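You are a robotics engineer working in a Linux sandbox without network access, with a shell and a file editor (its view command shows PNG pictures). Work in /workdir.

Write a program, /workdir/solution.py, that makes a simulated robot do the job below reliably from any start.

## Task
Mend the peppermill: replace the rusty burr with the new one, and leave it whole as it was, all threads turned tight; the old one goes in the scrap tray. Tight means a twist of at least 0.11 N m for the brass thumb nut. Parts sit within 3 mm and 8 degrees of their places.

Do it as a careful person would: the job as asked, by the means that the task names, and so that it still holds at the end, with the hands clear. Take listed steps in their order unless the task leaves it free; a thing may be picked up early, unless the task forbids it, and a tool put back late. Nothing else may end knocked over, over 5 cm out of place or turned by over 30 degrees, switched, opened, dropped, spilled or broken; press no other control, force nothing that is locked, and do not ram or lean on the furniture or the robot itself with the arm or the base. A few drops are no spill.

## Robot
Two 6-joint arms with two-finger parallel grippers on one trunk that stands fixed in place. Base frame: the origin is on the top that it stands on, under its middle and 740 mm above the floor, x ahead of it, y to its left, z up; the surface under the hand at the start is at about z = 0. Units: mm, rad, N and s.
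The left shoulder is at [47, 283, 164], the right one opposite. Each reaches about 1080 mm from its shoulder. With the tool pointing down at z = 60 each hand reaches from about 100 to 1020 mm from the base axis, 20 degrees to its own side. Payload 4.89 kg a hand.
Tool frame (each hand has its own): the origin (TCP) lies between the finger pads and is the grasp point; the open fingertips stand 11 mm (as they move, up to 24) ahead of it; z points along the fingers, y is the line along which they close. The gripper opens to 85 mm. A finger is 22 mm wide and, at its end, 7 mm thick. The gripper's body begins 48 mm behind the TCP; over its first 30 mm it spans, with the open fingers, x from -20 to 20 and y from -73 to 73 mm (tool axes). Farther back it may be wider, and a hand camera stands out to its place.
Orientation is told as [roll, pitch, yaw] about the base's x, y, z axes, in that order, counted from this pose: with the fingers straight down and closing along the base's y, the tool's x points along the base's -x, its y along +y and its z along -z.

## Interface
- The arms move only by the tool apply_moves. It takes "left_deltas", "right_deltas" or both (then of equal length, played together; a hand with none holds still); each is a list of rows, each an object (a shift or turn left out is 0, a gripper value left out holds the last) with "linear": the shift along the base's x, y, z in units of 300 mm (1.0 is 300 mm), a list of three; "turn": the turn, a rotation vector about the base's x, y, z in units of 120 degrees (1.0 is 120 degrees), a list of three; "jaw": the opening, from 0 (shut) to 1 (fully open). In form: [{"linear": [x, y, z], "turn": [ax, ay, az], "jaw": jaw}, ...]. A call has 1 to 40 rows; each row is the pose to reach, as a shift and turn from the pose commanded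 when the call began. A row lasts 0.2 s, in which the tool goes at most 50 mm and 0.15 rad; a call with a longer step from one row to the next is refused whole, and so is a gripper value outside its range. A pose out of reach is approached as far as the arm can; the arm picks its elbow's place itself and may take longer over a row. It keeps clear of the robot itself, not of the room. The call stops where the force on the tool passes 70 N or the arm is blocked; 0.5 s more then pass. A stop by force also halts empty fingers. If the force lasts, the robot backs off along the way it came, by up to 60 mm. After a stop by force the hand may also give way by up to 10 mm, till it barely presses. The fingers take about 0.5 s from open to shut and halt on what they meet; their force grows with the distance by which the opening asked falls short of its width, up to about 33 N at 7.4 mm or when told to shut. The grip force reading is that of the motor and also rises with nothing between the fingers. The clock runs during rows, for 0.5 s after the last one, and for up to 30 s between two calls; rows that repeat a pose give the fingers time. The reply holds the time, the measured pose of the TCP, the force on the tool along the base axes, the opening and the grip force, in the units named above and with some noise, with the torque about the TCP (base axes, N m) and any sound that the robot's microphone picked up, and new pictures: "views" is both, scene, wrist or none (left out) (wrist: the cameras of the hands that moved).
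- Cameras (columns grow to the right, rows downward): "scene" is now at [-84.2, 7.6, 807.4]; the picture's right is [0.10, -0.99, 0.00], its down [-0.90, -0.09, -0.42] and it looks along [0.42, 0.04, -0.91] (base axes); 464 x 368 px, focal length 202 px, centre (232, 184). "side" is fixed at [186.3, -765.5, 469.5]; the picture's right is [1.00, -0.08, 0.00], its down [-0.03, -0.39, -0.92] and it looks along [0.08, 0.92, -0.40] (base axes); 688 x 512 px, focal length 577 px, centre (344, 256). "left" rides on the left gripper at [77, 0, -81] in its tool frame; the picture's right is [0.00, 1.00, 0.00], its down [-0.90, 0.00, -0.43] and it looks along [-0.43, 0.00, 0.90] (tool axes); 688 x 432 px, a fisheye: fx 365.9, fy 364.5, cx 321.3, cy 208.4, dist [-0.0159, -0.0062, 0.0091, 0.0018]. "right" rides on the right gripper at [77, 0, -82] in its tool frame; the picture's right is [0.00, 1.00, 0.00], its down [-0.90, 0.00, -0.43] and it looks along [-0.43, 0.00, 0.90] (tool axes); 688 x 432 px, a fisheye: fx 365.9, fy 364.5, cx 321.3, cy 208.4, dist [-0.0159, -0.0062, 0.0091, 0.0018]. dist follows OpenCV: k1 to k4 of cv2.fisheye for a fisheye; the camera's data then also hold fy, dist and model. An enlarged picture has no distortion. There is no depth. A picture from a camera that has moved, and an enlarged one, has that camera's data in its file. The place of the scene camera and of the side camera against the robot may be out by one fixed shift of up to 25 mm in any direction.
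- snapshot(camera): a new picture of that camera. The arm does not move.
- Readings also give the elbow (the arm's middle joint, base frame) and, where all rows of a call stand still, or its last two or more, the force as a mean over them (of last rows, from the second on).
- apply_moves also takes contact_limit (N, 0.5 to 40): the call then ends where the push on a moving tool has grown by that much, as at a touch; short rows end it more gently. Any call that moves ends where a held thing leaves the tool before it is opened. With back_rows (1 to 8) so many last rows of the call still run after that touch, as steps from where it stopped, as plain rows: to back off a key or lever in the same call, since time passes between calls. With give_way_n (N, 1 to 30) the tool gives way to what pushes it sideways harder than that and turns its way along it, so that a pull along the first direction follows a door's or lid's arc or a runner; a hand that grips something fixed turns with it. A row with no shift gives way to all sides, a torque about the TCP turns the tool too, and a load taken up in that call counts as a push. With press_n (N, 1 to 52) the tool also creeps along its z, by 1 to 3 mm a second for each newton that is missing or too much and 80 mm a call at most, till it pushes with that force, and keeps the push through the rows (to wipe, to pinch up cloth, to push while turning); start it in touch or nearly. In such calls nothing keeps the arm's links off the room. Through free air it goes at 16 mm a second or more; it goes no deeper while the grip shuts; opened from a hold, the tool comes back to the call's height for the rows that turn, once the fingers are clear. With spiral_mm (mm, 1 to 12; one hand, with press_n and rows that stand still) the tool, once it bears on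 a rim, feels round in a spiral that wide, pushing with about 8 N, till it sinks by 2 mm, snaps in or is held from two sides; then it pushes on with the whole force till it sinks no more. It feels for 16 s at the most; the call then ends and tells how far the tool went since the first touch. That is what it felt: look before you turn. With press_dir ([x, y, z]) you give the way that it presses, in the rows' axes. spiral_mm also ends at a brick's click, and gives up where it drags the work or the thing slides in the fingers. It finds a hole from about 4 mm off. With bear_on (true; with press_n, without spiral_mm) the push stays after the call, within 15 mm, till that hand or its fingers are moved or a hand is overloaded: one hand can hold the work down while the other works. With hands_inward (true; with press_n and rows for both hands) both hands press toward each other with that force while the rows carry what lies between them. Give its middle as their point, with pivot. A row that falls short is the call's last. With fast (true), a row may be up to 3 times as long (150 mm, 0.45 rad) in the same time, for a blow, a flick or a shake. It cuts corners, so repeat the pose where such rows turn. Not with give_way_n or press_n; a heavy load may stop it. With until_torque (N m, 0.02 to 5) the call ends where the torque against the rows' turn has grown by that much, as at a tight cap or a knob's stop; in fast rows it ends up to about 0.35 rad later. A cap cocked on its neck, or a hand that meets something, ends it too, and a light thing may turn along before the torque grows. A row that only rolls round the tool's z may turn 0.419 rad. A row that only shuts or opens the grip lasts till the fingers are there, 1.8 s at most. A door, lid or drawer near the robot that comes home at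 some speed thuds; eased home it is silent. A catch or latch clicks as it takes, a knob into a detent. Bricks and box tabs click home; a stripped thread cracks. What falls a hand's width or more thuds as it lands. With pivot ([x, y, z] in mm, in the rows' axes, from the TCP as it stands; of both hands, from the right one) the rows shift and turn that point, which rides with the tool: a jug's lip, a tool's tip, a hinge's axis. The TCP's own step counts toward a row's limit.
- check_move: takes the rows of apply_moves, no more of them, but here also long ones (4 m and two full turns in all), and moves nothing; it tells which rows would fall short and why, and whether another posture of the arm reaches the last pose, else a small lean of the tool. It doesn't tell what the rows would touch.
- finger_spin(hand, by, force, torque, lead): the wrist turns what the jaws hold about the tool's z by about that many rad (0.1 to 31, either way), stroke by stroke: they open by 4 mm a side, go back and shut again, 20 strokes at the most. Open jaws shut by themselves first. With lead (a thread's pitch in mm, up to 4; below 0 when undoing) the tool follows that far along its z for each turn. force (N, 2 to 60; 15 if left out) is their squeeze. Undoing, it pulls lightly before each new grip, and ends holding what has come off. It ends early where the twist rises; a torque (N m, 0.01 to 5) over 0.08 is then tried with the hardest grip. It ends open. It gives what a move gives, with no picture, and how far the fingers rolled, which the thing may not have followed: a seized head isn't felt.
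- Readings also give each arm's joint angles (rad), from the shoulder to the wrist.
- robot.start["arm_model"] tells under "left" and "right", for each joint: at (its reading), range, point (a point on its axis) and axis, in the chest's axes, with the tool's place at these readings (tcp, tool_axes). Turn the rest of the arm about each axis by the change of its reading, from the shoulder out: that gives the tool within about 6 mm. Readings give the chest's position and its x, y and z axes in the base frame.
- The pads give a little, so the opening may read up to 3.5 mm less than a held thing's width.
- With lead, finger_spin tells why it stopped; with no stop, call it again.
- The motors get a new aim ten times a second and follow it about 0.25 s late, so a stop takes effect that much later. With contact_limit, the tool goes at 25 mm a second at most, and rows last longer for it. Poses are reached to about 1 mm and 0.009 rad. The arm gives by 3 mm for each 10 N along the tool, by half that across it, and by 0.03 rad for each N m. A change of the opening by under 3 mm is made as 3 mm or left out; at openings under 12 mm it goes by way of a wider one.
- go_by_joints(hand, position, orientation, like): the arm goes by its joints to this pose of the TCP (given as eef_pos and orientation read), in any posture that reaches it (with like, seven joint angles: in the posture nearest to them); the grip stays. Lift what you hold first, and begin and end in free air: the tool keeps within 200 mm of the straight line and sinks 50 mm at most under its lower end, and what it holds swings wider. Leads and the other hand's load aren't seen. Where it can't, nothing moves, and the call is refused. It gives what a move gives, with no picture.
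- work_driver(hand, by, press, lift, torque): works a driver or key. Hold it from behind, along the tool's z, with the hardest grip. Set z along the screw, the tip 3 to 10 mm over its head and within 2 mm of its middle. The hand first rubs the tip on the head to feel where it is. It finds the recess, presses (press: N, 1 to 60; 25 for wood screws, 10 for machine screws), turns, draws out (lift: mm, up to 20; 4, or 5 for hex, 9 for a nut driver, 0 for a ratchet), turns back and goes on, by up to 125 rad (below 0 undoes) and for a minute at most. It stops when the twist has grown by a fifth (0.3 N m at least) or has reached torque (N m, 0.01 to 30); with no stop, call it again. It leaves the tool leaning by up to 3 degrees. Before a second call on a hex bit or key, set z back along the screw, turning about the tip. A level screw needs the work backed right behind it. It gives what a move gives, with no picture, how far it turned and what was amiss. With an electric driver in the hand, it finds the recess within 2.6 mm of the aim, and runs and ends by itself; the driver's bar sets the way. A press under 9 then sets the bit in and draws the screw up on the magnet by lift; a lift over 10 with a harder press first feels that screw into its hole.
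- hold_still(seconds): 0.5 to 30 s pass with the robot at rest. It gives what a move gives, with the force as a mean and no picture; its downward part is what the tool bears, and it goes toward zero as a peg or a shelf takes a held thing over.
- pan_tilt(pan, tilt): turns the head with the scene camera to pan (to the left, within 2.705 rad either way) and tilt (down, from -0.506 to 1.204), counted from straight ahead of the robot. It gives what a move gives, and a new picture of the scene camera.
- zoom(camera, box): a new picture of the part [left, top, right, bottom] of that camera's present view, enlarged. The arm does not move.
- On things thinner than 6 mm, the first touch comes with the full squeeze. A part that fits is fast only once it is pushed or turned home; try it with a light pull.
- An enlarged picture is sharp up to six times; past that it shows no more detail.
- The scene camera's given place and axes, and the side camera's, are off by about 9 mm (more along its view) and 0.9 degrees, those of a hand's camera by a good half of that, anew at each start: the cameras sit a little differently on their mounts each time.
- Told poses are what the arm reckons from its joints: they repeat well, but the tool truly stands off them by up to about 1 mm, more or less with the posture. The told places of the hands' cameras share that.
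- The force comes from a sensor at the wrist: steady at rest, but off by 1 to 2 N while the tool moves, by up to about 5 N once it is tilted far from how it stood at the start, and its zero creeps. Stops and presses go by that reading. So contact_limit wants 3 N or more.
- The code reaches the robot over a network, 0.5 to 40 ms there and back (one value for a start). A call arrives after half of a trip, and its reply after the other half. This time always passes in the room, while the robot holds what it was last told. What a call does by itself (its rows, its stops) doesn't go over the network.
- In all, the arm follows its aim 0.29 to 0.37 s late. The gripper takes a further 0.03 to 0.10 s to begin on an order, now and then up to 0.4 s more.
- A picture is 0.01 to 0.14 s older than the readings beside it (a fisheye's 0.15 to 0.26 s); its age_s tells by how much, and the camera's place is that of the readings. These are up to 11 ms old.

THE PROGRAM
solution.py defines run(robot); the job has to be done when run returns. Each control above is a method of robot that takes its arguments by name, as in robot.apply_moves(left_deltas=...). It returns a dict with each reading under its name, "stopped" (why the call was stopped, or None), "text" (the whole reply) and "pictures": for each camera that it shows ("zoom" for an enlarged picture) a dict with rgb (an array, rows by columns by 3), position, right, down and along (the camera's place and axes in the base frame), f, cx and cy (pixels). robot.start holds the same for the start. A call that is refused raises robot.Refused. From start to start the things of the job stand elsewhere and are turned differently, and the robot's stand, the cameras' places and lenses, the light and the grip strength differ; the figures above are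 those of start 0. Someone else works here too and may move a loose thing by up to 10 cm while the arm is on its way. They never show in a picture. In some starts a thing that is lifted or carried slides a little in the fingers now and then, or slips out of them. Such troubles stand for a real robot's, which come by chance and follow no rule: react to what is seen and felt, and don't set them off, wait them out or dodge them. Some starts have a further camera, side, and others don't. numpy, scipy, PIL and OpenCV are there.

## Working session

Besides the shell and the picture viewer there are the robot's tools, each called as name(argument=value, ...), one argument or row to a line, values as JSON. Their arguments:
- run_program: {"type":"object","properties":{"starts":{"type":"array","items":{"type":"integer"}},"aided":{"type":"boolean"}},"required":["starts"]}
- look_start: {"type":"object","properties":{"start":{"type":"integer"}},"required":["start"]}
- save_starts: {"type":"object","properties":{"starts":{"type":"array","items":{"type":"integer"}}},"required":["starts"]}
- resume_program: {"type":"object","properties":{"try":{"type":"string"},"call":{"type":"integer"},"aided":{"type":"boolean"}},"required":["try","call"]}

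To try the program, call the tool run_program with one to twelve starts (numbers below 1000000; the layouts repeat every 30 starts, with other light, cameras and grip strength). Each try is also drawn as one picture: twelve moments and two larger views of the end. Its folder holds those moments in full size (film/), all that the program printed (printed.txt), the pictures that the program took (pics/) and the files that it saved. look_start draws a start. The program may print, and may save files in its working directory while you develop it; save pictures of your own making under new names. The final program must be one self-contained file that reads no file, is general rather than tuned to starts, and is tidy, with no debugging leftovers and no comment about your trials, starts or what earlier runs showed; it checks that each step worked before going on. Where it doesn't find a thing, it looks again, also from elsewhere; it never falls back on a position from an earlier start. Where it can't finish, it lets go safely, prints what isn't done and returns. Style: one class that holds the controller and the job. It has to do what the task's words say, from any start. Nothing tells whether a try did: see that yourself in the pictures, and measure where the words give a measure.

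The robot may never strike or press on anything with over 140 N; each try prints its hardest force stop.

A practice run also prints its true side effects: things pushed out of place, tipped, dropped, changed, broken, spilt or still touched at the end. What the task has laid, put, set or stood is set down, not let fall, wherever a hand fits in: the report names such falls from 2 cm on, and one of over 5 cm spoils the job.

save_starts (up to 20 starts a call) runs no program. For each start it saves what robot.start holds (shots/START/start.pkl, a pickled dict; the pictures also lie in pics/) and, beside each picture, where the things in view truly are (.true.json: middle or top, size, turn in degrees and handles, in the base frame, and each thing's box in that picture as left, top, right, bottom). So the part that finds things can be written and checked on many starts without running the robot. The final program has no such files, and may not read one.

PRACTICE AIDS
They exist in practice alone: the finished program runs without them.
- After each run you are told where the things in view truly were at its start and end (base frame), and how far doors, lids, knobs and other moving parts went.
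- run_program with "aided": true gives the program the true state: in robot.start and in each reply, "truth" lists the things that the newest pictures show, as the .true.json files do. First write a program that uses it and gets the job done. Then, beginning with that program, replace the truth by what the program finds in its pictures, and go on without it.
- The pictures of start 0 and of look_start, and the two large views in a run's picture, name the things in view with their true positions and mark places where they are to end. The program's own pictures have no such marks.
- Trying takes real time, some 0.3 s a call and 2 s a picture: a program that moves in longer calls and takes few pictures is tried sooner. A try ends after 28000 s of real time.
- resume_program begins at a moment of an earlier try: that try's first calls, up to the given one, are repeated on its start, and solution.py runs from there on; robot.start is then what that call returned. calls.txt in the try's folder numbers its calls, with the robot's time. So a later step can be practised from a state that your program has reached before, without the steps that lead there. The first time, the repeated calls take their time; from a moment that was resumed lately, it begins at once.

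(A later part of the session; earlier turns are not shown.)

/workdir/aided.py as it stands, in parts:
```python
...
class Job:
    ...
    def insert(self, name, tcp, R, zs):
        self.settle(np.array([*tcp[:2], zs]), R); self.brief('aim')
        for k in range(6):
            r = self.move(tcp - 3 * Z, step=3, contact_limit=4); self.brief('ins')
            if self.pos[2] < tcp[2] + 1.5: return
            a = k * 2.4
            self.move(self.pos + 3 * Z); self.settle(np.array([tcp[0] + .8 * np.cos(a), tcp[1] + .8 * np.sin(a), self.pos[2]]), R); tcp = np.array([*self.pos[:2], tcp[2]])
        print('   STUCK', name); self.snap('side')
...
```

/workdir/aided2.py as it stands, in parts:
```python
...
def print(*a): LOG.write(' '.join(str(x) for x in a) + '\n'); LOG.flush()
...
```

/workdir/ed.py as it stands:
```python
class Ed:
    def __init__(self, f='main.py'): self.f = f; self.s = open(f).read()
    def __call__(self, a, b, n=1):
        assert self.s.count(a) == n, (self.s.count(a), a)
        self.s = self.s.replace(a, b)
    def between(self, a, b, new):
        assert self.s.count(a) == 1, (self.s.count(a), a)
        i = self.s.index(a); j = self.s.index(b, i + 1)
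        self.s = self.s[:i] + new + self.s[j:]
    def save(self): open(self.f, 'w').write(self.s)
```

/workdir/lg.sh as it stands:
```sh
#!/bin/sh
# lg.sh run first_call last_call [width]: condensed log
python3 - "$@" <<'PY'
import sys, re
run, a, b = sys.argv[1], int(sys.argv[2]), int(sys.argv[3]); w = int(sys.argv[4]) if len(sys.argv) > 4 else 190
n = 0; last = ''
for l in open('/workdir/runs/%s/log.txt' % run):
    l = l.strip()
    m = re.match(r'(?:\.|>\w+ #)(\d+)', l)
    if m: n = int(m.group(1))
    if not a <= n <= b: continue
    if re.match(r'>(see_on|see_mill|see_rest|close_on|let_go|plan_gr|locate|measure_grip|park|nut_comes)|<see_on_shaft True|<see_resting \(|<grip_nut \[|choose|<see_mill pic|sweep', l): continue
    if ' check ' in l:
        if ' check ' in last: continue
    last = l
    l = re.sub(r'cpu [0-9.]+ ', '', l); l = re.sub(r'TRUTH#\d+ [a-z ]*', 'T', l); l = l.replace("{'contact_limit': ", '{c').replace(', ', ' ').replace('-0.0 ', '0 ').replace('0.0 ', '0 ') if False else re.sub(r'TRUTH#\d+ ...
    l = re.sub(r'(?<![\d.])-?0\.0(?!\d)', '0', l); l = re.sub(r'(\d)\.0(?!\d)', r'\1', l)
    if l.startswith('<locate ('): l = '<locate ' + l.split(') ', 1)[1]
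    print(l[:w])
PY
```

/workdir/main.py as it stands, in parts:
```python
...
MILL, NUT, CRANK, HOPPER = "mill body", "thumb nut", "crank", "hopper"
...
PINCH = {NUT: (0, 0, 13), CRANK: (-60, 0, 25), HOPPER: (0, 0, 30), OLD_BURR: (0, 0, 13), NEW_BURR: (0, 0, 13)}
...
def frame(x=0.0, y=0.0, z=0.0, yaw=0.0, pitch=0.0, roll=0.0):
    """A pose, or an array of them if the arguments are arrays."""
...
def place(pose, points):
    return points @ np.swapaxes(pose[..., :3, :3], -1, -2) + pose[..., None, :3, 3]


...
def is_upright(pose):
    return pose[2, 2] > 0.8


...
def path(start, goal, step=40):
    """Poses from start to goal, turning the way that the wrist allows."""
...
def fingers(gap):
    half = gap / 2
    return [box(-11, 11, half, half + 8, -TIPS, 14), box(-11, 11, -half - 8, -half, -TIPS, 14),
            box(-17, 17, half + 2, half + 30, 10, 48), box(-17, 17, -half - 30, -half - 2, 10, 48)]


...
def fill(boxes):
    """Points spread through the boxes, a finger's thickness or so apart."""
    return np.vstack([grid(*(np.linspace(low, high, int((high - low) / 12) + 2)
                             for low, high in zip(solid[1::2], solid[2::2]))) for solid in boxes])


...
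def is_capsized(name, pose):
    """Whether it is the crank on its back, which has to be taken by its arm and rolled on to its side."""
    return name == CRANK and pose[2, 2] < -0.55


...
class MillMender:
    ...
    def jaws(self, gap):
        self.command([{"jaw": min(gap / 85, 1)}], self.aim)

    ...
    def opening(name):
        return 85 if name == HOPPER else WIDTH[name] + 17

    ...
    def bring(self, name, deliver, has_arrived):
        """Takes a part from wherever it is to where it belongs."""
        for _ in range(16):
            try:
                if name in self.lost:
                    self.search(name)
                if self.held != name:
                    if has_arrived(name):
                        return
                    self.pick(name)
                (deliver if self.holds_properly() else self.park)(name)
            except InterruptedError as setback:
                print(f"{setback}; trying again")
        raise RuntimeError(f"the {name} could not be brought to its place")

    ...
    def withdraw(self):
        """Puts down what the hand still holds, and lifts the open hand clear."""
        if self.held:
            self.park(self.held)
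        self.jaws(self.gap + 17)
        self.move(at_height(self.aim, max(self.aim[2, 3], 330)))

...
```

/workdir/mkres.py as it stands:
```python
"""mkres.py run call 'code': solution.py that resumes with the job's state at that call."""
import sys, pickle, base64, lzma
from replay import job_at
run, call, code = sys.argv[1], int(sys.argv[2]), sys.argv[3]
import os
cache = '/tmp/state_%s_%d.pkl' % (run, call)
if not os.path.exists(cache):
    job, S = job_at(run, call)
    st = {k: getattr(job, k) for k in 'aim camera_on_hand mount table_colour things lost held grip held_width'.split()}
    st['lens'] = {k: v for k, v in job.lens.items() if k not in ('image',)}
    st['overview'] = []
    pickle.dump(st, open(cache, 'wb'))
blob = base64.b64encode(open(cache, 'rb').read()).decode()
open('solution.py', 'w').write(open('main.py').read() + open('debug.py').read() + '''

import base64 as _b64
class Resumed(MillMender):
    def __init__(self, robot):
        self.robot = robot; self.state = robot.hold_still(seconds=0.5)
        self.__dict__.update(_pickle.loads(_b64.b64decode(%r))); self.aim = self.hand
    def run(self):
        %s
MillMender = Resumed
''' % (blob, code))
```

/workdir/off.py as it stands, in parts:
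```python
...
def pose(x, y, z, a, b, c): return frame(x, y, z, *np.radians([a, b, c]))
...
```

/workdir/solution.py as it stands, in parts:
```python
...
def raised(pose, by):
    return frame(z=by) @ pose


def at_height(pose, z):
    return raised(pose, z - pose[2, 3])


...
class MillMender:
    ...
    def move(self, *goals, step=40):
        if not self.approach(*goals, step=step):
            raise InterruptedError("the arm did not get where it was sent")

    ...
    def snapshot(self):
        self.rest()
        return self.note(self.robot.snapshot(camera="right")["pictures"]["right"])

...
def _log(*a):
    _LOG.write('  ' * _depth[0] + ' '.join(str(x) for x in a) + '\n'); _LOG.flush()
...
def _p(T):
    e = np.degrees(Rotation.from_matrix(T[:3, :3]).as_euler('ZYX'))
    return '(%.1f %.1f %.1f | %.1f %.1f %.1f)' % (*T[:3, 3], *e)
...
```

```bash
cd /workdir && python3 - <<'E'
from ed import Ed
rep = Ed()
rep('''        lowest = place(self.hand, fill(fingers(self.opening(self.held))))[:, 2].min()
''', '''        gap = self.gap + 8 if is_capsized(self.held, self.grip) else self.opening(self.held)
        lowest = place(self.hand, fill(fingers(gap)[:2]))[:, 2].min()
''')
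rep('''        self.things[name] = self.hand @ self.grip
        self.jaws(self.opening(name))
''', '''        self.things[name] = self.hand @ self.grip
        self.jaws(gap)
''')
rep.save()
E
python3 - <<'E'
import sys; sys.path.insert(0,'/workdir')
from main import *
h=frame(z=24.4,roll=1.0)
for g in (12,20,37): print(g, place(h, fill(fingers(g)))[:,2].min(), place(h, fill(fingers(g)[:2]))[:,2].min())
E
```

```text
12 -0.48993239440287795 -0.2397886669722773
20 -3.855816333634465 -3.605672606203864
37 -11.00831970450158 -10.758175977070984
```

```bash
cd /workdir && sed -i 's/fill(fingers(gap)\[:2\])/fill(fingers(gap))/' main.py && python3 mkres.py 035_start70 190 'self.loop()' && cat >> solution.py <<'E'
_right = righting
def righting(name, grip):
    if is_capsized(name, grip): return _right(name, grip)
    return frame(pitch=np.clip(-np.arctan2(-grip[0, 2], -grip[2, 2]), -0.5, 1.0))
_pg = MillMender.proper_grasps
def pg(self, name, pose):
    hands = _pg(self, name, pose)
    return hands if is_capsized(name, pose) else hands[::-1]
MillMender.proper_grasps = pg
def loop(self):
    try: self.bring(CRANK, self.park, self.is_parked)
    except RuntimeError: pass
    self.withdraw()
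MillMender.loop = loop
E
```

```text
(no output)
```

resume_program(
  try="035_start70",
  call=190,
  aided=true,
)

```text
start 70: the program ran to its end; ended at 1468 s after 590 calls; force stops 0; side effects: none; picture: runs/038_start70/film.png
truly, at the start (base frame, mm): peppermill body middle [268.0, -164.0, 69.0], turned -27.0 degrees; new burr middle [234.0, -333.0, 19.0], turned -103.0 degrees; brass hopper middle [268.0, -164.0, 89.0], turned -27.0 degrees; mill crank middle [295.0, -178.0, 130.0], turned -27.0 degrees; brass thumb nut middle [268.0, -164.0, 137.0], turned -27.0 degrees; rusty burr middle [268.0, -164.0, 79.0], turned -27.0 degrees; mill scrap top [166.0, 167.0, 4.0], turned -72.0 degrees; peppermill leaflet middle [477.0, -104.0, 133.0], turned -89.0 degrees
truly, at the end (base frame, mm): peppermill body middle [267.0, -165.0, 69.0], turned -26.0 degrees; new burr middle [234.0, -333.0, 19.0], turned -103.0 degrees; brass hopper middle [268.0, -165.0, 89.0], turned -26.0 degrees; mill crank middle [384.0, -411.0, 8.0], turned 51.0 degrees; brass thumb nut middle [290.0, 0.0, 10.0], turned 62.0 degrees; mill scrap top [166.0, 167.0, 4.0], turned -72.0 degrees; blue spares tray middle [234.0, -333.0, 6.0], turned -103.0 degrees; peppermill leaflet middle [477.0, -104.0, 133.0], turned -89.0 degrees
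```

```bash
cd /workdir && ./lg.sh 038_start70 0 900 150 | grep '<search\|PRINT'
```

```text
<search None T[381 -405] yaw 57 tilt 164 z [-17 34] | est (362.8 -432.4 15.2 | -123.7 15.5 -180) err [-2.2 -3.4]
<search None T[383 -416] yaw 45 tilt 164 z [-17 34] | est (360.1 -438.9 15.2 | -135.1 15.4 -180) err [-2.4 -2.5]
<search None T[382 -410] yaw 52 tilt 164 z [-17 34] | est (361.3 -435.8 15.3 | -128.3 15.3 -180) err [-2.8 -3.1]
<search None T[383 -410] yaw 46 tilt 164 z [-17 34] | est (360.2 -433.9 15.2 | -134.1 15.5 -180) err [-2.7 -3.1]
<search None T[384 -413] yaw 45 tilt 164 z [-17 34] | est (360.1 -436.9 15.3 | -135 15.3 -180) err [-3.5 -3.5]
<search None T[383 -413] yaw 47 tilt 164 z [-17 34] | est (359.9 -436.7 15.2 | -133.8 15.5 -180) err [-3.1 -2.9]
<search None T[387 -416] yaw 41 tilt 164 z [-17 34] | est (361.5 -437.9 15.2 | -139 15.5 -180) err [-3.7 -2.9]
<search None T[385 -412] yaw 49 tilt 164 z [-17 34] | est (362.7 -436.9 15.4 | -131.6 15.2 -180) err [-3.1 -3.3]
<search None T[382 -410] yaw 53 tilt 164 z [-17 34] | est (361.4 -436.1 15.2 | -128 15.6 -180) err [-2.8 -3.3]
<search None T[381 -409] yaw 53 tilt 164 z [-17 34] | est (364.7 -431.5 15.2 | -126.9 15.4 -180) err [1.1 0.7]
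<search None T[381 -410] yaw 51 tilt 164 z [-17 34] | est (359.4 -435.6 15.2 | -129.7 15.4 -180) err [-3.1 -3.4]
<search None T[383 -409] yaw 50 tilt 164 z [-17 34] | est (361.3 -434.9 15.2 | -130.3 15.4 -180) err [-3 -3.8]
<search None T[382 -411] yaw 50 tilt 164 z [-17 34] | est (360.8 -436.7 15.2 | -130.4 15.5 -180) err [-2.5 -3.7]
<search None T[382 -408] yaw 49 tilt 164 z [-17 34] | est (360.4 -433.6 15.2 | -131.1 15.4 -180) err [-2.6 -3.8]
<search None T[385 -411] yaw 49 tilt 164 z [-17 34] | est (362.8 -435.4 15.3 | -131.7 15.2 -180) err [-2.9 -2.8]
<search None T[383 -410] yaw 47 tilt 164 z [-17 34] | est (360.4 -434.3 15.3 | -133.2 15.3 -180) err [-2.8 -3.2]
```

```bash
cd /workdir && sed -n '/^_right = righting/,$p' solution.py > x_caps.py && sed -i 's/try: self.bring/try: self.bring/' x_caps.py && python3 - <<'E'
from ed import Ed
rep = Ed()
rep('''        gap = self.gap + 8 if is_capsized(self.held, self.grip) else self.opening(self.held)
''', '''        to_be_tipped = is_capsized(self.held, self.grip)
        gap = self.gap + 5 if to_be_tipped else self.opening(self.held)
''')
rep('''        self.jaws(gap)

    def holding_at''', '''        self.jaws(gap)
        if to_be_tipped:
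            self.move(at_height(self.aim @ frame(z=35), self.aim[2, 3]), step=10)

    def holding_at''')
rep.save()
E
python3 mkres.py 035_start70 190 'self.loop()' && cat x_caps.py >> solution.py; sed -i 's/for _ in range(16):/for _ in range(8):/' solution.py
```

```text
(no output)
```

resume_program(
  try="035_start70",
  call=190,
  aided=true,
)

```text
start 70: the program ran to its end; ended at 891 s after 291 calls; force stops 0; side effects: none; picture: runs/039_start70/film.png
truly, at the start (base frame, mm): peppermill body middle [268.0, -164.0, 69.0], turned -27.0 degrees; new burr middle [234.0, -333.0, 19.0], turned -103.0 degrees; brass hopper middle [268.0, -164.0, 89.0], turned -27.0 degrees; mill crank middle [295.0, -178.0, 130.0], turned -27.0 degrees; brass thumb nut middle [268.0, -164.0, 137.0], turned -27.0 degrees; rusty burr middle [268.0, -164.0, 79.0], turned -27.0 degrees; mill scrap top [166.0, 167.0, 4.0], turned -72.0 degrees; peppermill leaflet middle [477.0, -104.0, 133.0], turned -89.0 degrees
truly, at the end (base frame, mm): peppermill body middle [267.0, -165.0, 69.0], turned -26.0 degrees; new burr middle [234.0, -333.0, 19.0], turned -103.0 degrees; brass hopper middle [268.0, -165.0, 89.0], turned -26.0 degrees; mill crank middle [382.0, -409.0, 8.0], turned 53.0 degrees; brass thumb nut middle [290.0, 0.0, 10.0], turned 62.0 degrees; mill scrap top [166.0, 167.0, 4.0], turned -72.0 degrees; blue spares tray middle [234.0, -333.0, 6.0], turned -103.0 degrees; peppermill leaflet middle [477.0, -104.0, 133.0], turned -89.0 degrees
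```

```bash
cd /workdir && ./lg.sh 039_start70 0 900 150 | grep '<search\|PRINT'; ./lg.sh 039_start70 26 40 150 | grep -v match
```

```text
<search None T[381 -405] yaw 57 tilt 164 z [-17 34] | est (362.7 -432.4 15.2 | -123.7 15.6 180) err [-2.2 -3.4]
<search None T[380 -411] yaw 47 tilt 164 z [-17 34] | est (357.3 -434.8 15.3 | -133.1 15.3 -180) err [-2.9 -2.7]
<search None T[382 -413] yaw 44 tilt 164 z [-17 34] | est (358 -435.6 15.2 | -136 15.4 -180) err [-3.2 -2.5]
<search None T[382 -409] yaw 49 tilt 164 z [-17 34] | est (360.5 -434.5 15.1 | -131.3 15.6 -180) err [-2.4 -3.8]
<search None T[380 -407] yaw 50 tilt 164 z [-17 34] | est (358.6 -432.7 15.2 | -130.1 15.5 -180) err [-2.8 -3.6]
<search None T[381 -408] yaw 52 tilt 164 z [-17 34] | est (360.5 -434.3 15.2 | -128 15.5 -180) err [-2.7 -3.5]
<search None T[384 -411] yaw 45 tilt 164 z [-17 34] | est (360.1 -434.4 15.2 | -134.9 15.4 -180) err [-3.5 -2.9]
<search None T[382 -408] yaw 52 tilt 164 z [-17 34] | est (361.5 -434.3 15.2 | -128.8 15.5 -180) err [-2.4 -3.8]
>set_down #26 [(405.6 -448.3 15.7 | -83.8 8 121.7) (371.3 -446.4 15.7 | -146.8 8 121.7) (415.5 -401.5 15.7 | 12.7 8 121.7) (446.7 -447.2 15.7 | -81.2 
.29 t398 {c6} [398.3 -432.4 72.7] [1.002 -0.001 0.803] F [-1.9 -1.2 2.4] Mz -0.35 gap 12
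<measure_grip True grip (-28.5 -0.4 -11.7 | -179.6 15.8 179.9) T[391 -418] yaw 32 tilt 121 z [39 85] | est (371.6 -446.3 66.1 | -147.2 8.8 121.4) err 
.32 t402 {c6} [398 -432.6 30.6] [1.003 0.01 0.812] F [-3 -2.1 2] Mz -0.51 gap 12
.33 t404 {c3} [397.9 -432.6 24.5] [1.003 0.01 0.812] F [-2.6 -2.4 3.7] Mz -0.5 gap 12
.35 t406  [398 -432.4 28.1] [1.002 0.01 0.812] F [-2.1 -1.8 2] Mz -0.43 gap 16.3
>search #37 crank
.38 t410  [445.6 -477.1 50.3] [1.002 0.011 0.812] F [-2.4 -1.5 2] Mz -0.42 gap 85.1
>scan #38 crank [371.33 -446.51] 0.550
```

```bash
cd /workdir && python3 mkres.py 035_start70 190 'self.loop()' && cat x_caps.py >> solution.py; sed -i 's/for _ in range(16):/for _ in range(1):/' solution.py; cat >> solution.py <<'E'
def lg(self, floor):
    def t(s):
        self.snapshot(); _log('XX', s, _p(self.hand), self.gap, self.robot.truth['mill crank'])
    t('down')
    self.move(raised(self.aim, 3.5)); t('up')
    name, self.held = self.held, None
    self.things[name] = self.hand @ self.grip
    self.jaws(self.gap + 5); t('open')
    d = at_height(self.aim @ frame(z=4), self.aim[2, 3]) - self.aim
    for i in range(6):
        self.move(self.aim + d); t('step')
MillMender.let_go = lg
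E
```

```text
(no output)
```

resume_program(
  try="035_start70",
  call=190,
  aided=true,
)

```text
start 70: the program ran to its end; ended at 424 s after 61 calls; force stops 0; side effects: none; picture: runs/040_start70/film.png
truly, at the start (base frame, mm): peppermill body middle [268.0, -164.0, 69.0], turned -27.0 degrees; new burr middle [234.0, -333.0, 19.0], turned -103.0 degrees; brass hopper middle [268.0, -164.0, 89.0], turned -27.0 degrees; mill crank middle [295.0, -178.0, 130.0], turned -27.0 degrees; brass thumb nut middle [268.0, -164.0, 137.0], turned -27.0 degrees; rusty burr middle [268.0, -164.0, 79.0], turned -27.0 degrees; mill scrap top [166.0, 167.0, 4.0], turned -72.0 degrees; peppermill leaflet middle [477.0, -104.0, 133.0], turned -89.0 degrees
truly, at the end (base frame, mm): peppermill body middle [267.0, -165.0, 69.0], turned -26.0 degrees; new burr middle [234.0, -333.0, 19.0], turned -103.0 degrees; brass hopper middle [268.0, -165.0, 89.0], turned -26.0 degrees; mill crank middle [383.0, -411.0, 8.0], turned 47.0 degrees; brass thumb nut middle [290.0, 0.0, 10.0], turned 62.0 degrees; mill scrap top [166.0, 167.0, 4.0], turned -72.0 degrees; blue spares tray middle [234.0, -333.0, 6.0], turned -103.0 degrees; peppermill leaflet middle [477.0, -104.0, 133.0], turned -89.0 degrees
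```

```bash
cd /workdir && grep XX runs/040_start70/log.txt | cut -c1-260; ls runs/040_start70/pics | tail -12; cat mont.py
```

```text
      XX down (399.5 -434.4 24.4 | 45.1 -0.5 57.4) 12.0 {'name': 'mill crank', 'centre': [391.0, -420.0, 14.0], 'size': [81.0, 22.0, 30.0], 'yaw': 31.0, 'tilt': 121, 'foot_top_z': [-9.0, 37.0], 'call': 34}
      XX up (399.2 -434.3 27.9 | 45.1 -0.5 57.4) 12.0 {'name': 'mill crank', 'centre': [391.0, -420.0, 18.0], 'size': [81.0, 22.0, 30.0], 'yaw': 31.0, 'tilt': 121, 'foot_top_z': [-6.0, 41.0], 'call': 37}
      XX open (399.2 -434.3 27.9 | 45.1 -0.5 57.4) 16.3 {'name': 'mill crank', 'centre': [383.0, -411.0, 8.0], 'size': [81.0, 22.0, 30.0], 'yaw': 47.0, 'tilt': 164, 'foot_top_z': [-17.0, 34.0], 'call': 40}
      XX step (401.6 -436.1 28.1 | 45.1 -0.5 57.3) 16.3 {'name': 'mill crank', 'centre': [383.0, -411.0, 8.0], 'size': [81.0, 22.0, 30.0], 'yaw': 47.0, 'tilt': 164, 'foot_top_z': [-17.0, 34.0], 'call': 43}
      XX step (404.1 -439.3 27.9 | 45.1 -0.5 57.4) 16.3 {'name': 'mill crank', 'centre': [383.0, -411.0, 8.0], 'size': [81.0, 22.0, 30.0], 'yaw': 47.0, 'tilt': 164, 'foot_top_z': [-17.0, 34.0], 'call': 46}
      XX step (406.1 -441.1 27.9 | 45.1 -0.5 57.4) 16.3 {'name': 'mill crank', 'centre': [383.0, -411.0, 8.0], 'size': [81.0, 22.0, 30.0], 'yaw': 47.0, 'tilt': 164, 'foot_top_z': [-17.0, 34.0], 'call': 49}
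      XX step (409.1 -443.1 27.9 | 45.1 -0.5 57.4) 16.3 {'name': 'mill crank', 'centre': [383.0, -411.0, 8.0], 'size': [81.0, 22.0, 30.0], 'yaw': 47.0, 'tilt': 164, 'foot_top_z': [-17.0, 34.0], 'call': 52}
      XX step (411.2 -445.9 27.8 | 45.1 -0.5 57.4) 16.3 {'name': 'mill crank', 'centre': [383.0, -411.0, 8.0], 'size': [81.0, 22.0, 30.0], 'yaw': 47.0, 'tilt': 164, 'foot_top_z': [-17.0, 34.0], 'call': 55}
      XX step (414.0 -448.4 27.9 | 45.1 -0.5 57.3) 16.3 {'name': 'mill crank', 'centre': [383.0, -411.0, 8.0], 'size': [81.0, 22.0, 30.0], 'yaw': 47.0, 'tilt': 164, 'foot_top_z': [-17.0, 34.0], 'call': 58}
275_right.json
275_right.png
278_right.json
278_right.png
281_right.json
281_right.png
284_right.json
284_right.png
287_right.json
287_right.png
290_right.json
290_right.png
import sys, cv2, numpy as np, glob
# usage: mont.py out cols height files...   (each picture is centre-cropped to a square if SQ is set)
import os
out, cols, h = sys.argv[1], int(sys.argv[2]), int(sys.argv[3])
fs = sys.argv[4:]
ims = [cv2.imread(f) for f in fs]
if os.environ.get('SQ'):
    ims = [i[:, (i.shape[1]-i.shape[0])//2:(i.shape[1]+i.shape[0])//2] if i.shape[1] > i.shape[0] else i for i in ims]
ims = [cv2.resize(i, (int(i.shape[1]*h/i.shape[0]), h), interpolation=cv2.INTER_AREA if i.shape[0]>h else cv2.INTER_CUBIC) for i in ims]
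for i, f in zip(ims, fs): cv2.putText(i, f.split('/')[-1][:-4], (4, 14), 0, 0.45, (0,255,255), 1)
w = max(i.shape[1] for i in ims)
ims = [np.pad(i, ((0,0),(0,w-i.shape[1]),(0,0))) for i in ims]
while len(ims) % cols: ims.append(np.zeros_like(ims[0]))
cv2.imwrite(out, np.vstack([np.hstack(ims[k:k+cols]) for k in range(0, len(ims), cols)]))
```

```bash
cd /workdir && cp v/main_v5.py main.py && python3 - <<'E'
from ed import Ed
rep = Ed()
rep('''def is_capsized(name, pose):
    """Whether it is the crank on its back, which has to be rolled on to its side first."""
    return name == CRANK and pose[2, 2] < -0.55


''', '')
rep('''def footing(name, pose):''', '''def is_capsized(name, pose):
    """Whether it is the crank on its back, which is taken by its hub and tipped over its knob."""
    return name == CRANK and pose[2, 2] < -0.55


def footing(name, pose):''')
rep("x, y, _ = place(pose, np.array(PINCH[name]))[0]", "x, y, _ = place(pose, np.array(HUB if is_capsized(name, pose) else PINCH[name]))[0]")
rep("[PINCH[name]] + [(0, 0, 6)] * (name == CRANK)", "[PINCH[name]] + [HUB] * (name == CRANK)")
rep("BURR_RESTS = ", "HUB = 0, 0, 6\nBURR_RESTS = ")
rep("        return frame(roll=1.0)\n", "        return frame(pitch=1.35 if grip[0, 0] < -0.7 else -1.1 if grip[0, 0] > 0.7 else 0)\n")
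rep("    if is_capsized(name, grip):\n", "    if is_capsized(name, grip) and norm(grip[:2, 3]) < 25:\n")
rep("if not is_upright(pose) and not is_capsized(name, pose):", "if not is_upright(pose):")
rep.save()
E
python3 mkres.py 035_start70 190 'self.bring(CRANK, self.park, self.is_parked); self.withdraw()'; sed -i 's/for _ in range(16):/for _ in range(6):/' solution.py
```

```text
(no output)
```

resume_program(
  try="035_start70",
  call=190,
  aided=true,
)

```text
start 70: the program ran to its end; ended at 522 s after 88 calls; force stops 0; side effects: none; picture: runs/041_start70/film.png
truly, at the start (base frame, mm): peppermill body middle [268.0, -164.0, 69.0], turned -27.0 degrees; new burr middle [234.0, -333.0, 19.0], turned -103.0 degrees; brass hopper middle [268.0, -164.0, 89.0], turned -27.0 degrees; mill crank middle [295.0, -178.0, 130.0], turned -27.0 degrees; brass thumb nut middle [268.0, -164.0, 137.0], turned -27.0 degrees; rusty burr middle [268.0, -164.0, 79.0], turned -27.0 degrees; mill scrap top [166.0, 167.0, 4.0], turned -72.0 degrees; peppermill leaflet middle [477.0, -104.0, 133.0], turned -89.0 degrees
truly, at the end (base frame, mm): peppermill body middle [267.0, -165.0, 69.0], turned -26.0 degrees; new burr middle [234.0, -333.0, 19.0], turned -103.0 degrees; brass hopper middle [268.0, -165.0, 89.0], turned -26.0 degrees; mill crank middle [393.0, -419.0, 15.0], turned 68.0 degrees; brass thumb nut middle [290.0, 0.0, 10.0], turned 62.0 degrees; rusty burr middle [268.0, -165.0, 79.0], turned -26.0 degrees; mill scrap top [166.0, 167.0, 4.0], turned -72.0 degrees; blue spares tray middle [234.0, -333.0, 6.0], turned -103.0 degrees; peppermill leaflet middle [477.0, -104.0, 133.0], turned -89.0 degrees
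```

```bash
cd /workdir && ./lg.sh 041_start70 0 100 190 | grep -v '^match\|is_part\|<scan\|>scan';  ./lg.sh 041_start70 100 900 150 | grep '<search\|PRINT'
```

```text
>bring #1 crank park is_parked
>search #1 crank
.2 t341  [451.2 -432.8 58.7] [0.998 0.006 0.804] F [-1.8 -1.9 2.2] Mz -0.4 gap 85.1
.11 t366 {c6} [378.5 -407.6 120.5] [0.002 0 -0.374] F [-0.2 0.1 0.3] Mz -0.01 gap 85.1
<search None T[381 -405] yaw 57 tilt 164 z [-17 34] | est (362.9 -432.4 15.2 | -123.5 15.6 -180) err [-2.2 -3.4]
>pick #13 crank
<plan_grasp (-8.8 0 29.4 | 0 -28.6 0) cpu 0
.15 t372  [378.5 -407.7 120.6] [0.002 0 -0.374] F [-0.3 -0.1 0.2] Mz -0.01 gap 36.5
.17 t382 {c6} [359.2 -438.5 70.7] [0.004 -0.501 0.988] F [0.1 -1 2] Mz -0.01 gap 36.5
<locate T[381 -405] yaw 57 tilt 164 z [-17 34] | est (362.3 -433.5 15.2 | -123 15.7 -180) err [-2.9 -4.3]
.21 t387 {c6} [358.3 -439.6 30.6] [0.004 -0.501 0.997] F [0.3 -0.9 2.7] Mz 0 gap 36.5
<locate T[381 -405] yaw 57 tilt 164 z [-17 34] | est (362.5 -433.6 15.1 | -123 15.7 -180) err [-2.8 -4.3]
.24 t389 {c4} [358.3 -439.6 30.7] [0.002 -0.501 0.997] F [0.3 -0.5 2.8] Mz -0.02 gap 36.5
.25 t390  [358.3 -439.7 29.6] [0.004 -0.501 0.997] F [0 -0.7 2.8] Mz -0.02 gap 19.5
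>set_down #26 [(404 -425.5 69.2 | 2.9 -89.6 -25.2) (400.3 -409.1 69.2 | 71.6 -89.6 -25.2) (389.8 -435.2 69.2 | -65.9 -89.6 -25.2) (444.3 -424.9 69.2 | 5.4 -89.6 -25.2) ..]
.30 t403 {c6} [418.3 -431.9 122.4] [0.003 1.346 -0.391] F [-3 -2.3 2.5] Mz -0.54 gap 19.5
<measure_grip True grip (0.2 -0.1 -17.2 | 179.7 -11.9 -179.7) T[389 -420] yaw -69 tilt 90 z [47 128] | est (402.8 -425.4 118.6 | 143.3 -89 -165.6) err [14.2 -5.8]
.33 t407 {c6} [419 -431.7 81.2] [0.005 1.365 -0.391] F [-3.3 -2.2 3] Mz -0.52 gap 19.5
.34 t408 {c3} [419.3 -431.5 74.8] [0.002 1.367 -0.393] F [-4 -2.7 3.9] Mz -0.58 gap 19.5
.35 t409  [419.3 -431.5 74.7] [0.002 1.367 -0.393] F [-3.2 -2.2 3.4] Mz -0.53 gap 37.1
>search #36 crank
.37 t412  [457.4 -448 83.4] [0.002 1.367 -0.393] F [-3.8 -1.9 3.3] Mz -0.54 gap 84.8
.45 t435 {c6} [441.3 -453 120] [0 0.003 -0.421] F [-0.3 0.3 0.6] Mz -0.02 gap 84.8
<search None T[438 -459] yaw 146 tilt 90 z [-1 22] | est (472.8 -463.4 10 | -34.2 0 90.4) err [10 12.5]
>pick #47 crank
<plan_grasp (8.8 0 29.4 | 180 -28.6 0) cpu 0
.49 t440  [441.3 -453 120] [0 0.003 -0.421] F [-0.3 0.4 0.5] Mz -0.02 gap 37.1
.51 t451 {c6} [404.7 -458.3 57.6] [0 -0.499 0.974] F [0.6 -0.8 2.9] Mz 0.03 gap 37.1
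<locate T[438 -459] yaw 146 tilt 90 z [-1 22] | est (473.4 -462.7 9.8 | -35.5 0 90.1) err [11 13.8]
.55 t456 {c6} [405.3 -456.2 29.8] [0 -0.499 0.956] F [0.7 -0.8 2.5] Mz 0.02 gap 37.1
<locate T[438 -459] yaw 146 tilt 90 z [-1 22] | est (472.7 -463.4 10.2 | -37.2 0 90.6) err [10.8 13.7]
.63 t463 {c4} [405 -454.9 29.3] [0 -0.499 0.92] F [0.1 -0.6 2.5] Mz -0.03 gap 37.1
.64 t464  [404.9 -455 29.4] [0 -0.499 0.92] F [0.1 -0.9 2.7] Mz -0.01 gap 22.1
>set_down #65 [(381.5 -446.8 0.6 | -112.6 0.1 4.7) (360.3 -420.6 0.6 | 178.6 0.1 4.7) (410.8 -437.8 0.6 | -43.9 0.1 4.7) (377.4 -395.2 0.6 | 115.6 0.1 4.7) ..]
.69 t478 {c6} [419.9 -398 86.4] [0.009 1.005 -0.387] F [-2.4 -1.3 1.7] Mz -0.3 gap 22.1
<measure_grip True grip (21.6 -59.7 -33.5 | -89.4 0.1 61.5) T[393 -419] yaw 67 tilt 5 z [49 86] | est (381.6 -446.6 50 | -112.3 0.8 4) err [0 0.2]
.72 t482 {c6} [419.9 -398 44] [-0.012 0.99 -0.405] F [-2 -1.7 1.6] Mz -0.34 gap 21.6
.73 t484 {c3} [420 -397.7 33.3] [-0.023 0.992 -0.415] F [-2 -1.7 2.2] Mz -0.35 gap 21.6
.74 t485  [420 -397.8 33.2] [-0.009 0.997 -0.403] F [-2.4 -1.6 1.8] Mz -0.34 gap 37.1
>search #75 crank
.76 t488  [452.8 -411.3 56.4] [-0.008 0.997 -0.405] F [-2.8 -1.1 1.3] Mz -0.31 gap 85.1
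.84 t514 {c6} [389.3 -422.7 120.2] [0.011 0 -0.399] F [0.1 0.2 0.6] Mz -0.01 gap 85.1
<search None T[393 -419] yaw 68 tilt 0 z [0 30] | est (381.5 -447.3 -0.1 | -111.6 0 0) err [-0.4 -0.4]
>withdraw #86
.87 t520  [389.3 -422.7 120.4] [0.009 0 -0.399] F [-0.2 0.1 1] Mz -0.01 gap 85.1
END calls 88 clock 522.2 cpu 52.566586395
```

```bash
cd /workdir && ./lg.sh 035_start66 109 114 150 | grep -v match; python3 mkres.py 035_start66 112 'self.bring(CRANK, self.park, self.is_parked); self.withdraw()'; sed -i 's/for _ in range(16):/for _ in range(7):/' solution.py
```

```text
>set_down #109 [(420.3 -100.3 0 | 88.8 0 0) (440.2 -111.3 0 | 42.9 0 0) (400.7 -110.4 0 | 134.6 0 0) (420.3 -140.3 0 | 88.8 0 0) ..]
.111 t193  [420.3 -99.2 219.9] [0 0.061 1.548] F [0 -0.4 -0.6] Mz 0.01 gap 85.1 !! heard: thud
DROP crank plain (420.3 -99.2 219.9 | 88.7 3.5 0)
<set_down RAISED InterruptedError('the crank slipped out of the fingers')
<park RAISED InterruptedError('the crank slipped out of the fingers')
PRINT the crank slipped out of the fingers; trying again
>search #111 crank
.112 t194  [420.2 -99.2 219.9] [0 0.061 1.548] F [-0.1 -0.4 -0.4] Mz 0.03 gap 85.1
>scan #112 crank [420.25 -100.71] 0.550
the thumb nut slipped out of the fingers; trying again
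the crank slipped out of the fingers; trying again
replay ended (113, 'apply_moves')
```

resume_program(
  try="035_start66",
  call=112,
  aided=true,
)

```text
start 66: the program ran to its end; ended at 468 s after 128 calls; force stops 0; side effects: none; picture: runs/042_start66/film.png
truly, at the start (base frame, mm): peppermill body middle [264.0, -86.0, 69.0], turned -91.0 degrees; new burr middle [199.0, -269.0, 19.0], turned -101.0 degrees; brass hopper middle [264.0, -86.0, 89.0], turned -91.0 degrees; mill crank middle [264.0, -116.0, 130.0], turned -91.0 degrees; brass thumb nut middle [264.0, -86.0, 137.0], turned -91.0 degrees; rusty burr middle [264.0, -86.0, 79.0], turned -91.0 degrees; mill scrap top [278.0, 380.0, 4.0], turned -53.0 degrees; peppermill leaflet middle [504.0, 171.0, 133.0], turned -91.0 degrees
truly, at the end (base frame, mm): peppermill body middle [264.0, -86.0, 69.0], turned -91.0 degrees; new burr middle [199.0, -269.0, 19.0], turned -101.0 degrees; brass hopper middle [264.0, -86.0, 89.0], turned -91.0 degrees; mill crank middle [484.0, -178.0, 15.0], turned 36.0 degrees; brass thumb nut middle [261.0, 19.0, 10.0], turned -22.0 degrees; rusty burr middle [264.0, -86.0, 79.0], turned -91.0 degrees; mill scrap top [278.0, 380.0, 4.0], turned -53.0 degrees; peppermill leaflet middle [504.0, 172.0, 133.0], turned -91.0 degrees; blue spares tray middle [199.0, -269.0, 6.0], turned -101.0 degrees
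```

```bash
cd /workdir && ./lg.sh 042_start66 0 900 150 | grep '<search\|PRINT\|plan_grasp\|!!'
```

```text
<search None T[389 -42] yaw -54 tilt 164 z [-17 34] | est (370.1 -16 15.3 | 125.9 15.4 180) err [-2 2.6]
<plan_grasp (68.3 -3.1 30.1 | -30 20.1 0) cpu 1.6
<search None T[486 -183] yaw -167 tilt 164 z [-17 34] | est (518.3 -176.8 15.2 | 12.6 15.8 180) err [4.2 -0.1]
<plan_grasp (-11.8 0 28.5 | 180 40.1 0) cpu 0
<search None T[543 -216] yaw 120 tilt 90 z [-1 22] | est (571.2 -235.8 9.9 | -60.6 0 90.1) err [13.5 6.3]
<plan_grasp (8.8 0 29.4 | 180 -28.6 0) cpu 0
<search None T[484 -178] yaw 36 tilt 0 z [0 30] | est (458.9 -197.1 0 | -144.3 0 0) err [-0.7 -1.6]
```

```bash
cd /workdir && python3 - <<'E'
from ed import Ed
rep = Ed()
rep('''    if is_capsized(name, grip) and norm(grip[:2, 3]) < 25:
        return frame(pitch=1.35 if grip[0, 0] < -0.7 else -1.1 if grip[0, 0] > 0.7 else 0)
''', '''    if is_capsized(name, grip) and norm(grip[:2, 3]) < 25 and abs(grip[0, 0]) > 0.7:
        return frame(pitch=1.35 if grip[0, 0] < 0 else -1.1)
''')
rep.save()
E
cp main.py v/main_v6.py; ./lg.sh 035_start63 200 223 170 | grep -v "match pic#21[5-9]\|match pic#22"; echo; python3 slips.py 031 032 033 035 2>&1 | cut -c1-220 | tail -30; awk 'length>120' main.py | wc -l
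```

```text
match pic#202 new burr [(234 -50.9 65.8 | 55.4 -1.2 -0.4) 0.948]
<measure_grip True grip (2.9 0.2 -29.9 | 15.4 -10.9 -3.3) T[233 -51] yaw -124 tilt 0 z [65 92] | est (234 -50.9 65.8 | 55.4 -1.2 -0.4) err [1 0.1]
.204 t309  [235.7 -49.5 97.1] [0.003 0.178 0.703] F [-0.6 -0.5 -0.2] Mz 0 gap 48.4
match pic#207 mill body [(234 -51.3 0 | 56.3 0 0) 0.866]
match pic#207 new burr [(233.9 -51.2 64.9 | 56.3 -0.5 -0.4) 0.818]
is_part new burr True q 0.82 col 1.00 rg -0.17 bg 0.19 g -0.12
<locate T[233 -51] yaw -125 tilt 0 z [65 92] | est (233.9 -51.2 64.9 | 56.3 -0.5 -0.4) err [0.9 -0.2]
>bring #207 hopper fit is_fitted
>pick #207 hopper
<plan_grasp (0 0 41.8 | 0 0 0) cpu 0
.209 t313  [235.2 -50 199.8] [0.003 0.178 0.703] F [-0.7 -0.3 -0.8] Mz 0.03 gap 85.2
.211 t320 {c6} [280.1 100.6 86.3] [0 0.004 0.983] F [-0.8 -0.4 0.5] Mz 0.03 gap 85.2
match pic#213 hopper [(279.5 99.9 0 | 55.6 0 0) 0.070]
is_part hopper False q 0.07 col 0.17 rg 0.03 bg -0.05 g -0.17
<locate RAISED InterruptedError('the hopper is not where it was')
<pick RAISED InterruptedError('the hopper is not where it was')
PRINT the hopper is not where it was; trying again
>search #213 hopper
.214 t322  [280 100.5 86.4] [0 0.004 0.983] F [-0.6 -0.3 0.8] Mz 0.03 gap 85.2
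>scan #214 hopper [279.98 99.85] 0.550
is_part hopper True q 0.98 col 1.00 rg 0.12 bg -1.14 g -0.39
.222 t338 {c6} [239.9 67.5 120.1] [0.002 0.005 0.969] F [-0.8 -0.5 0.5] Mz 0.03 gap 85.2
is_part hopper True q 0.96 col 1.00 rg 0.13 bg -1.31 g -0.35
<scan True cpu 10.9
<search None T[239 69] yaw -121 tilt 0 z [0 48] | est (239.4 69 -0.1 | -121.7 0 0) err [0.4 0]

031_start7 113 crank hand [162, -107, 162] mill [296, -23] | [181, -131, 178] tilt 52 -> [381, -294, 11] tilt 90
031_start7 251 rusty burr hand [261, 330, 220] mill [296, -23] | [287, 309, 261] tilt 0 -> [270, 324, 18] tilt 0
031_start7 330 hopper hand [270, 161, 164] mill [296, -23] | [279, 150, 152] tilt 48 -> [309, 111, 24] tilt 0
031_start8 85 thumb nut hand [201, 106, 220] mill [295, 33] | [251, 67, 202] tilt 0 -> [175, 55, 10] tilt 180
031_start8 177 crank hand [343, 216, 220] mill [295, 33] | [328, 188, 207] tilt 0 -> [334, 267, 8] tilt 164
031_start8 342 rusty burr hand [230, 285, 280] mill [295, 33] | [230, 285, 261] tilt 0 -> [230, 285, 18] tilt 0
031_start9 192 new burr hand [186, -272, 178] mill [241, 90] | [181, -289, 175] tilt 69 -> [218, -238, 20] tilt 90
032_start19 83 thumb nut hand [152, 67, 194] mill [152, 67] | [152, 67, 147] tilt 0 -> [152, 67, 143] tilt 0
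032_start2 292 thumb nut hand [159, -130, 208] mill [303, -62] | [160, -130, 50] tilt 0 -> [161, -128, 10] tilt 0
032_start24 145 rusty burr hand [216, -23, 139] mill [216, -22] | [217, -22, 79] tilt 0 -> [216, -22, 79] tilt 0
032_start24 212 new burr hand [232, -271, 76] mill [216, -22] | [233, -274, 19] tilt 0 -> [235, -274, 19] tilt 0
032_start25 131 hopper hand [324, -8, 181] mill [324, -7] | [324, -7, 89] tilt 0 -> [324, -6, 95] tilt 4
033_start41 85 thumb nut hand [309, -100, 200] mill [464, -108] | [464, -108, 177] tilt 0 -> [306, -145, 13] tilt 90
033_start42 285 thumb nut hand [300, -90, 68] mill [395, 33] | [300, -90, 10] tilt 0 -> [309, -100, 10] tilt 0
033_start43 85 thumb nut hand [170, -110, 153] mill [285, -1] | [170, -110, 183] tilt 0 -> [240, -197, 10] tilt 0
033_start47 148 rusty burr hand [276, -77, 151] mill [276, -77] | [276, -77, 79] tilt 0 -> [276, -77, 79] tilt 0
035_start61 92 thumb nut hand [290, 180, 220] mill [424, 99] | [291, 180, 203] tilt 0 -> [304, 176, 13] tilt 90
035_start61 122 thumb nut hand [310, -75, 200] mill [424, 99] | [304, 176, 52] tilt 90 -> [302, -71, 10] tilt 180
035_start61 185 thumb nut hand [323, -89, 220] mill [424, 99] | [318, -77, 52] tilt 90 -> [382, -64, 10] tilt 180
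035_start61 306 hopper hand [280, 10, 141] mill [424, 99] | [292, 1, 130] tilt 55 -> [268, 20, 29] tilt 83
035_start61 330 hopper hand [258, 28, 84] mill [424, 99] | [268, 20, 29] tilt 83 -> [273, 32, 29] tilt 83
035_start63 241 hopper hand [240, 69, 127] mill [234, -51] | [232, 57, 116] tilt 52 -> [244, 77, 29] tilt 83
035_start66 89 thumb nut hand [261, 41, 219] mill [264, -86] | [262, -37, 203] tilt 0 -> [261, 19, 10] tilt 0
035_start66 111 crank hand [420, -99, 220] mill [264, -86] | [263, -117, 203] tilt 5 -> [389, -42, 8] tilt 164
035_start70 117 crank hand [162, 42, 220] mill [267, -165] | [191, 28, 207] tilt 1 -> [39, 105, 8] tilt 164
035_start74 107 crank hand [236, 164, 220] mill [341, 38] | [217, 138, 207] tilt 1 -> [257, 211, 13] tilt 70
035_start74 198 rusty burr hand [315, 304, 279] mill [341, 38] | [316, 304, 261] tilt 0 -> [316, 304, 18] tilt 0
035_start79 182 rusty burr hand [230, 255, 280] mill [152, 67] | [230, 255, 262] tilt 0 -> [133, 313, 20] tilt 90
035_start79 294 hopper hand [150, -131, 184] mill [152, 67] | [149, -130, 63] tilt 0 -> [35, -77, 24] tilt 180
035_start79 358 hopper hand [475, -402, 200] mill [152, 67] | [477, -400, 69] tilt 83 -> [361, -358, 29] tilt 83
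0
```

```bash
cd /workdir && python3 slips.py 031 | grep start2 | cut -c1-200; grep -n "PRINT\|DROP\|thud" runs/031_start2/log.txt | cut -c1-200; ls runs/031_start2; grep -rh "side effects" runs/031_start2/*.txt | head -3
```

```text
031_start2 110 crank hand [249, 118, 187] mill [302, -62] | [262, 88, 206] tilt 1 -> [195, 59, 15] tilt 0
031_start2 134 hopper hand [290, 111, 220] mill [302, -62] | [301, -63, 164] tilt 0 -> [300, 89, 24] tilt 0
031_start2 267 hopper hand [290, 17, 220] mill [302, -62] | [300, 89, 64] tilt 0 -> [299, 89, 24] tilt 0
031_start2 322 hopper hand [298, 89, 176] mill [302, -62] | [305, 74, 167] tilt 62 -> [301, 83, 29] tilt 83
031_start2 346 hopper hand [297, 92, 84] mill [302, -62] | [301, 83, 29] tilt 83 -> [320, 100, 29] tilt 83
031_start2 498 thumb nut hand [270, -34, 220] mill [302, -62] | [160, -130, 50] tilt 0 -> [232, -72, 10] tilt 0
137:      .110 t181  [249.1, 117.5, 187.1] [0.002, 0.541, 1.972] F [0.0, 0.3, 1.9] Mz 0.0 gap 0.0 !! heard: thud stopped in row 5 (right hand): the held thing left the tool; the commanded pose is now 
140:  PRINT the crank slipped out of the fingers; trying again
215:      .134 t223  [289.6, 110.9, 220.2] [0.002, 0.002, 1.983] F [-0.6, 0.4, 0.9] Mz 0.0 gap 85.2 !! heard: thud
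216:      DROP hopper plain (289.6 110.9 220.2 | 113.6 0.1 0.1)
219:  PRINT the hopper slipped out of the fingers; trying again
392:  PRINT the hopper is not where it was; trying again
469:    .267 t398  [290.0, 16.8, 220.0] [-0.002, 0.001, 1.986] F [-0.2, -0.2, 0.5] Mz 0.01 gap 0.0 !! heard: thud stopped in row 7 (right hand): the held thing left the tool; the commanded pose is now
471:  PRINT the hopper slipped out of the fingers; trying again
544:  PRINT the hopper is not where it was; trying again
621:    .322 t482  [298.1, 89.3, 175.8] [-0.005, 1.079, 1.969] F [-1.1, 0.4, 0.7] Mz 0.1 gap 85.2 !! heard: thud
622:    DROP hopper tilt (298.1 89.3 175.8 | 112.8 61.8 -0.3)
624:  PRINT the hopper slipped out of the fingers; trying again
700:  PRINT the hopper slipped out of the fingers; trying again
813:  PRINT the hopper is not where it was; trying again
989:    .498 t739  [269.6, -34.5, 220.3] [0.007, 0.0, 1.991] F [-0.9, 0.3, 0.8] Mz 0.0 gap 0.0 !! heard: thud stopped in row 9 (right hand): the held thing left the tool; the commanded pose is now the
991:  PRINT the thumb nut slipped out of the fingers; trying again
1082:  PRINT the hand cannot get at the thumb nut; trying again
1173:  PRINT the hand cannot get at the thumb nut; trying again
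1370:PRINT The mill is mended.
calls.txt
film.png
log.txt
printed.txt
rec.pkl
solution.py
```

```bash
cd /workdir && ./lg.sh 035_start61 103 123 200 | grep -v '^match\|is_part'; ./lg.sh 035_start61 318 331 200 | grep -v '^match\|is_part'
```

```text
>pick #103 thumb nut
<plan_grasp (6.3 0 29.3 | 0 20.1 0) cpu 0.1
.105 t183  [302.1 174.6 119.7] [-0.002 0 0.988] F [0.7 0.6 0.8] Mz 0 gap 41.2
.107 t194 {c6} [312.3 172 62.6] [0.002 0.351 -0.323] F [0.3 0 -0.6] Mz 0.01 gap 41.2
<locate T[304 176] yaw 71 tilt 90 z [-5 30] | est (294.4 178 12.4 | 161 89.9 -179.9) err [-9.6 2]
.111 t198 {c6} [312 171.7 29.2] [0 0.351 -0.331] F [0.5 0.6 -0.4] Mz 0.04 gap 41.2
<locate T[304 176] yaw 71 tilt 90 z [-5 30] | est (294.2 177.9 12.5 | 160.8 89.9 179.8) err [-9.8 1.9]
.119 t206  [312 171.7 29.3] [0.002 0.351 -0.331] F [0.3 1.1 -0.4] Mz 0.04 gap 23.9
>set_down #120 [(310.5 -75 8.2 | -95.8 41.4 0) (314.9 -81.1 8.2 | 167.8 41.4 0) (305.7 -77.2 8.2 | -32.7 41.4 0) (269.8 -45 8.2 | -88.9 41.4 0) ..]
.122 t212  [310.4 -74.6 199.9] [-0.003 -0.501 -1.667] F [-0.7 0.9 1.4] Mz 0.1 gap 0 !! heard: thud stopped in row 22 (right hand): the held thing left the tool; the commanded pose is now the measured 
<set_down RAISED InterruptedError('the thumb nut slipped out of the fingers')
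<park RAISED InterruptedError('the thumb nut slipped out of the fingers')
PRINT the thumb nut slipped out of the fingers; trying again
>search #122 thumb nut
.123 t214  [310.4 -74.6 199.8] [-0.003 -0.499 -1.667] F [-0.7 1 1.2] Mz 0.1 gap 85.3
>scan #123 thumb nut [310.33 -74.84] 0.550
>pick #318 hopper
<plan_grasp (6.3 0 35.1 | 180 -20.1 0) cpu 0
.320 t552  [264.9 19.1 120] [0.007 0.002 0.871] F [0.3 0.4 0.4] Mz 0.03 gap 85.3
.322 t561 {c6} [258 27.4 97.4] [0.005 -0.344 -0.642] F [-0.4 0.7 1.3] Mz 0 gap 85.3
<locate T[268 20] yaw -31 tilt 83 z [-3 61] | est (287.4 4.7 25.4 | 143.2 82.4 0) err [19.4 -15.3]
.326 t566 {c6} [258.5 26.5 35.2] [0.007 -0.344 -0.642] F [-0.2 1 2] Mz -0.02 gap 85.3
<locate T[268 20] yaw -31 tilt 83 z [-3 61] | est (286.6 4.7 25.4 | 142.6 81.6 0) err [18.6 -15.3]
.329 t569  [258.3 26.5 35.5] [0.007 -0.344 -0.642] F [-0.7 0.9 1.8] Mz 0 gap 57.5
.330 t571  [258.4 28.5 83.9] [0.016 -0.344 -0.644] F [-0.9 2 15] Mz -0.02 gap 0 !! stopped in row 4 (right hand): the held thing left the tool; the commanded pose is now the measured one
<pick RAISED InterruptedError('the hopper slipped out of the fingers')
PRINT the hopper slipped out of the fingers; trying again
>search #330 hopper
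.331 t573  [258.4 28.4 83.8] [0.016 -0.344 -0.644] F [-0.1 0.3 0.5] Mz 0 gap 85.3
>scan #331 hopper [287.02 7.12] 0.550
```

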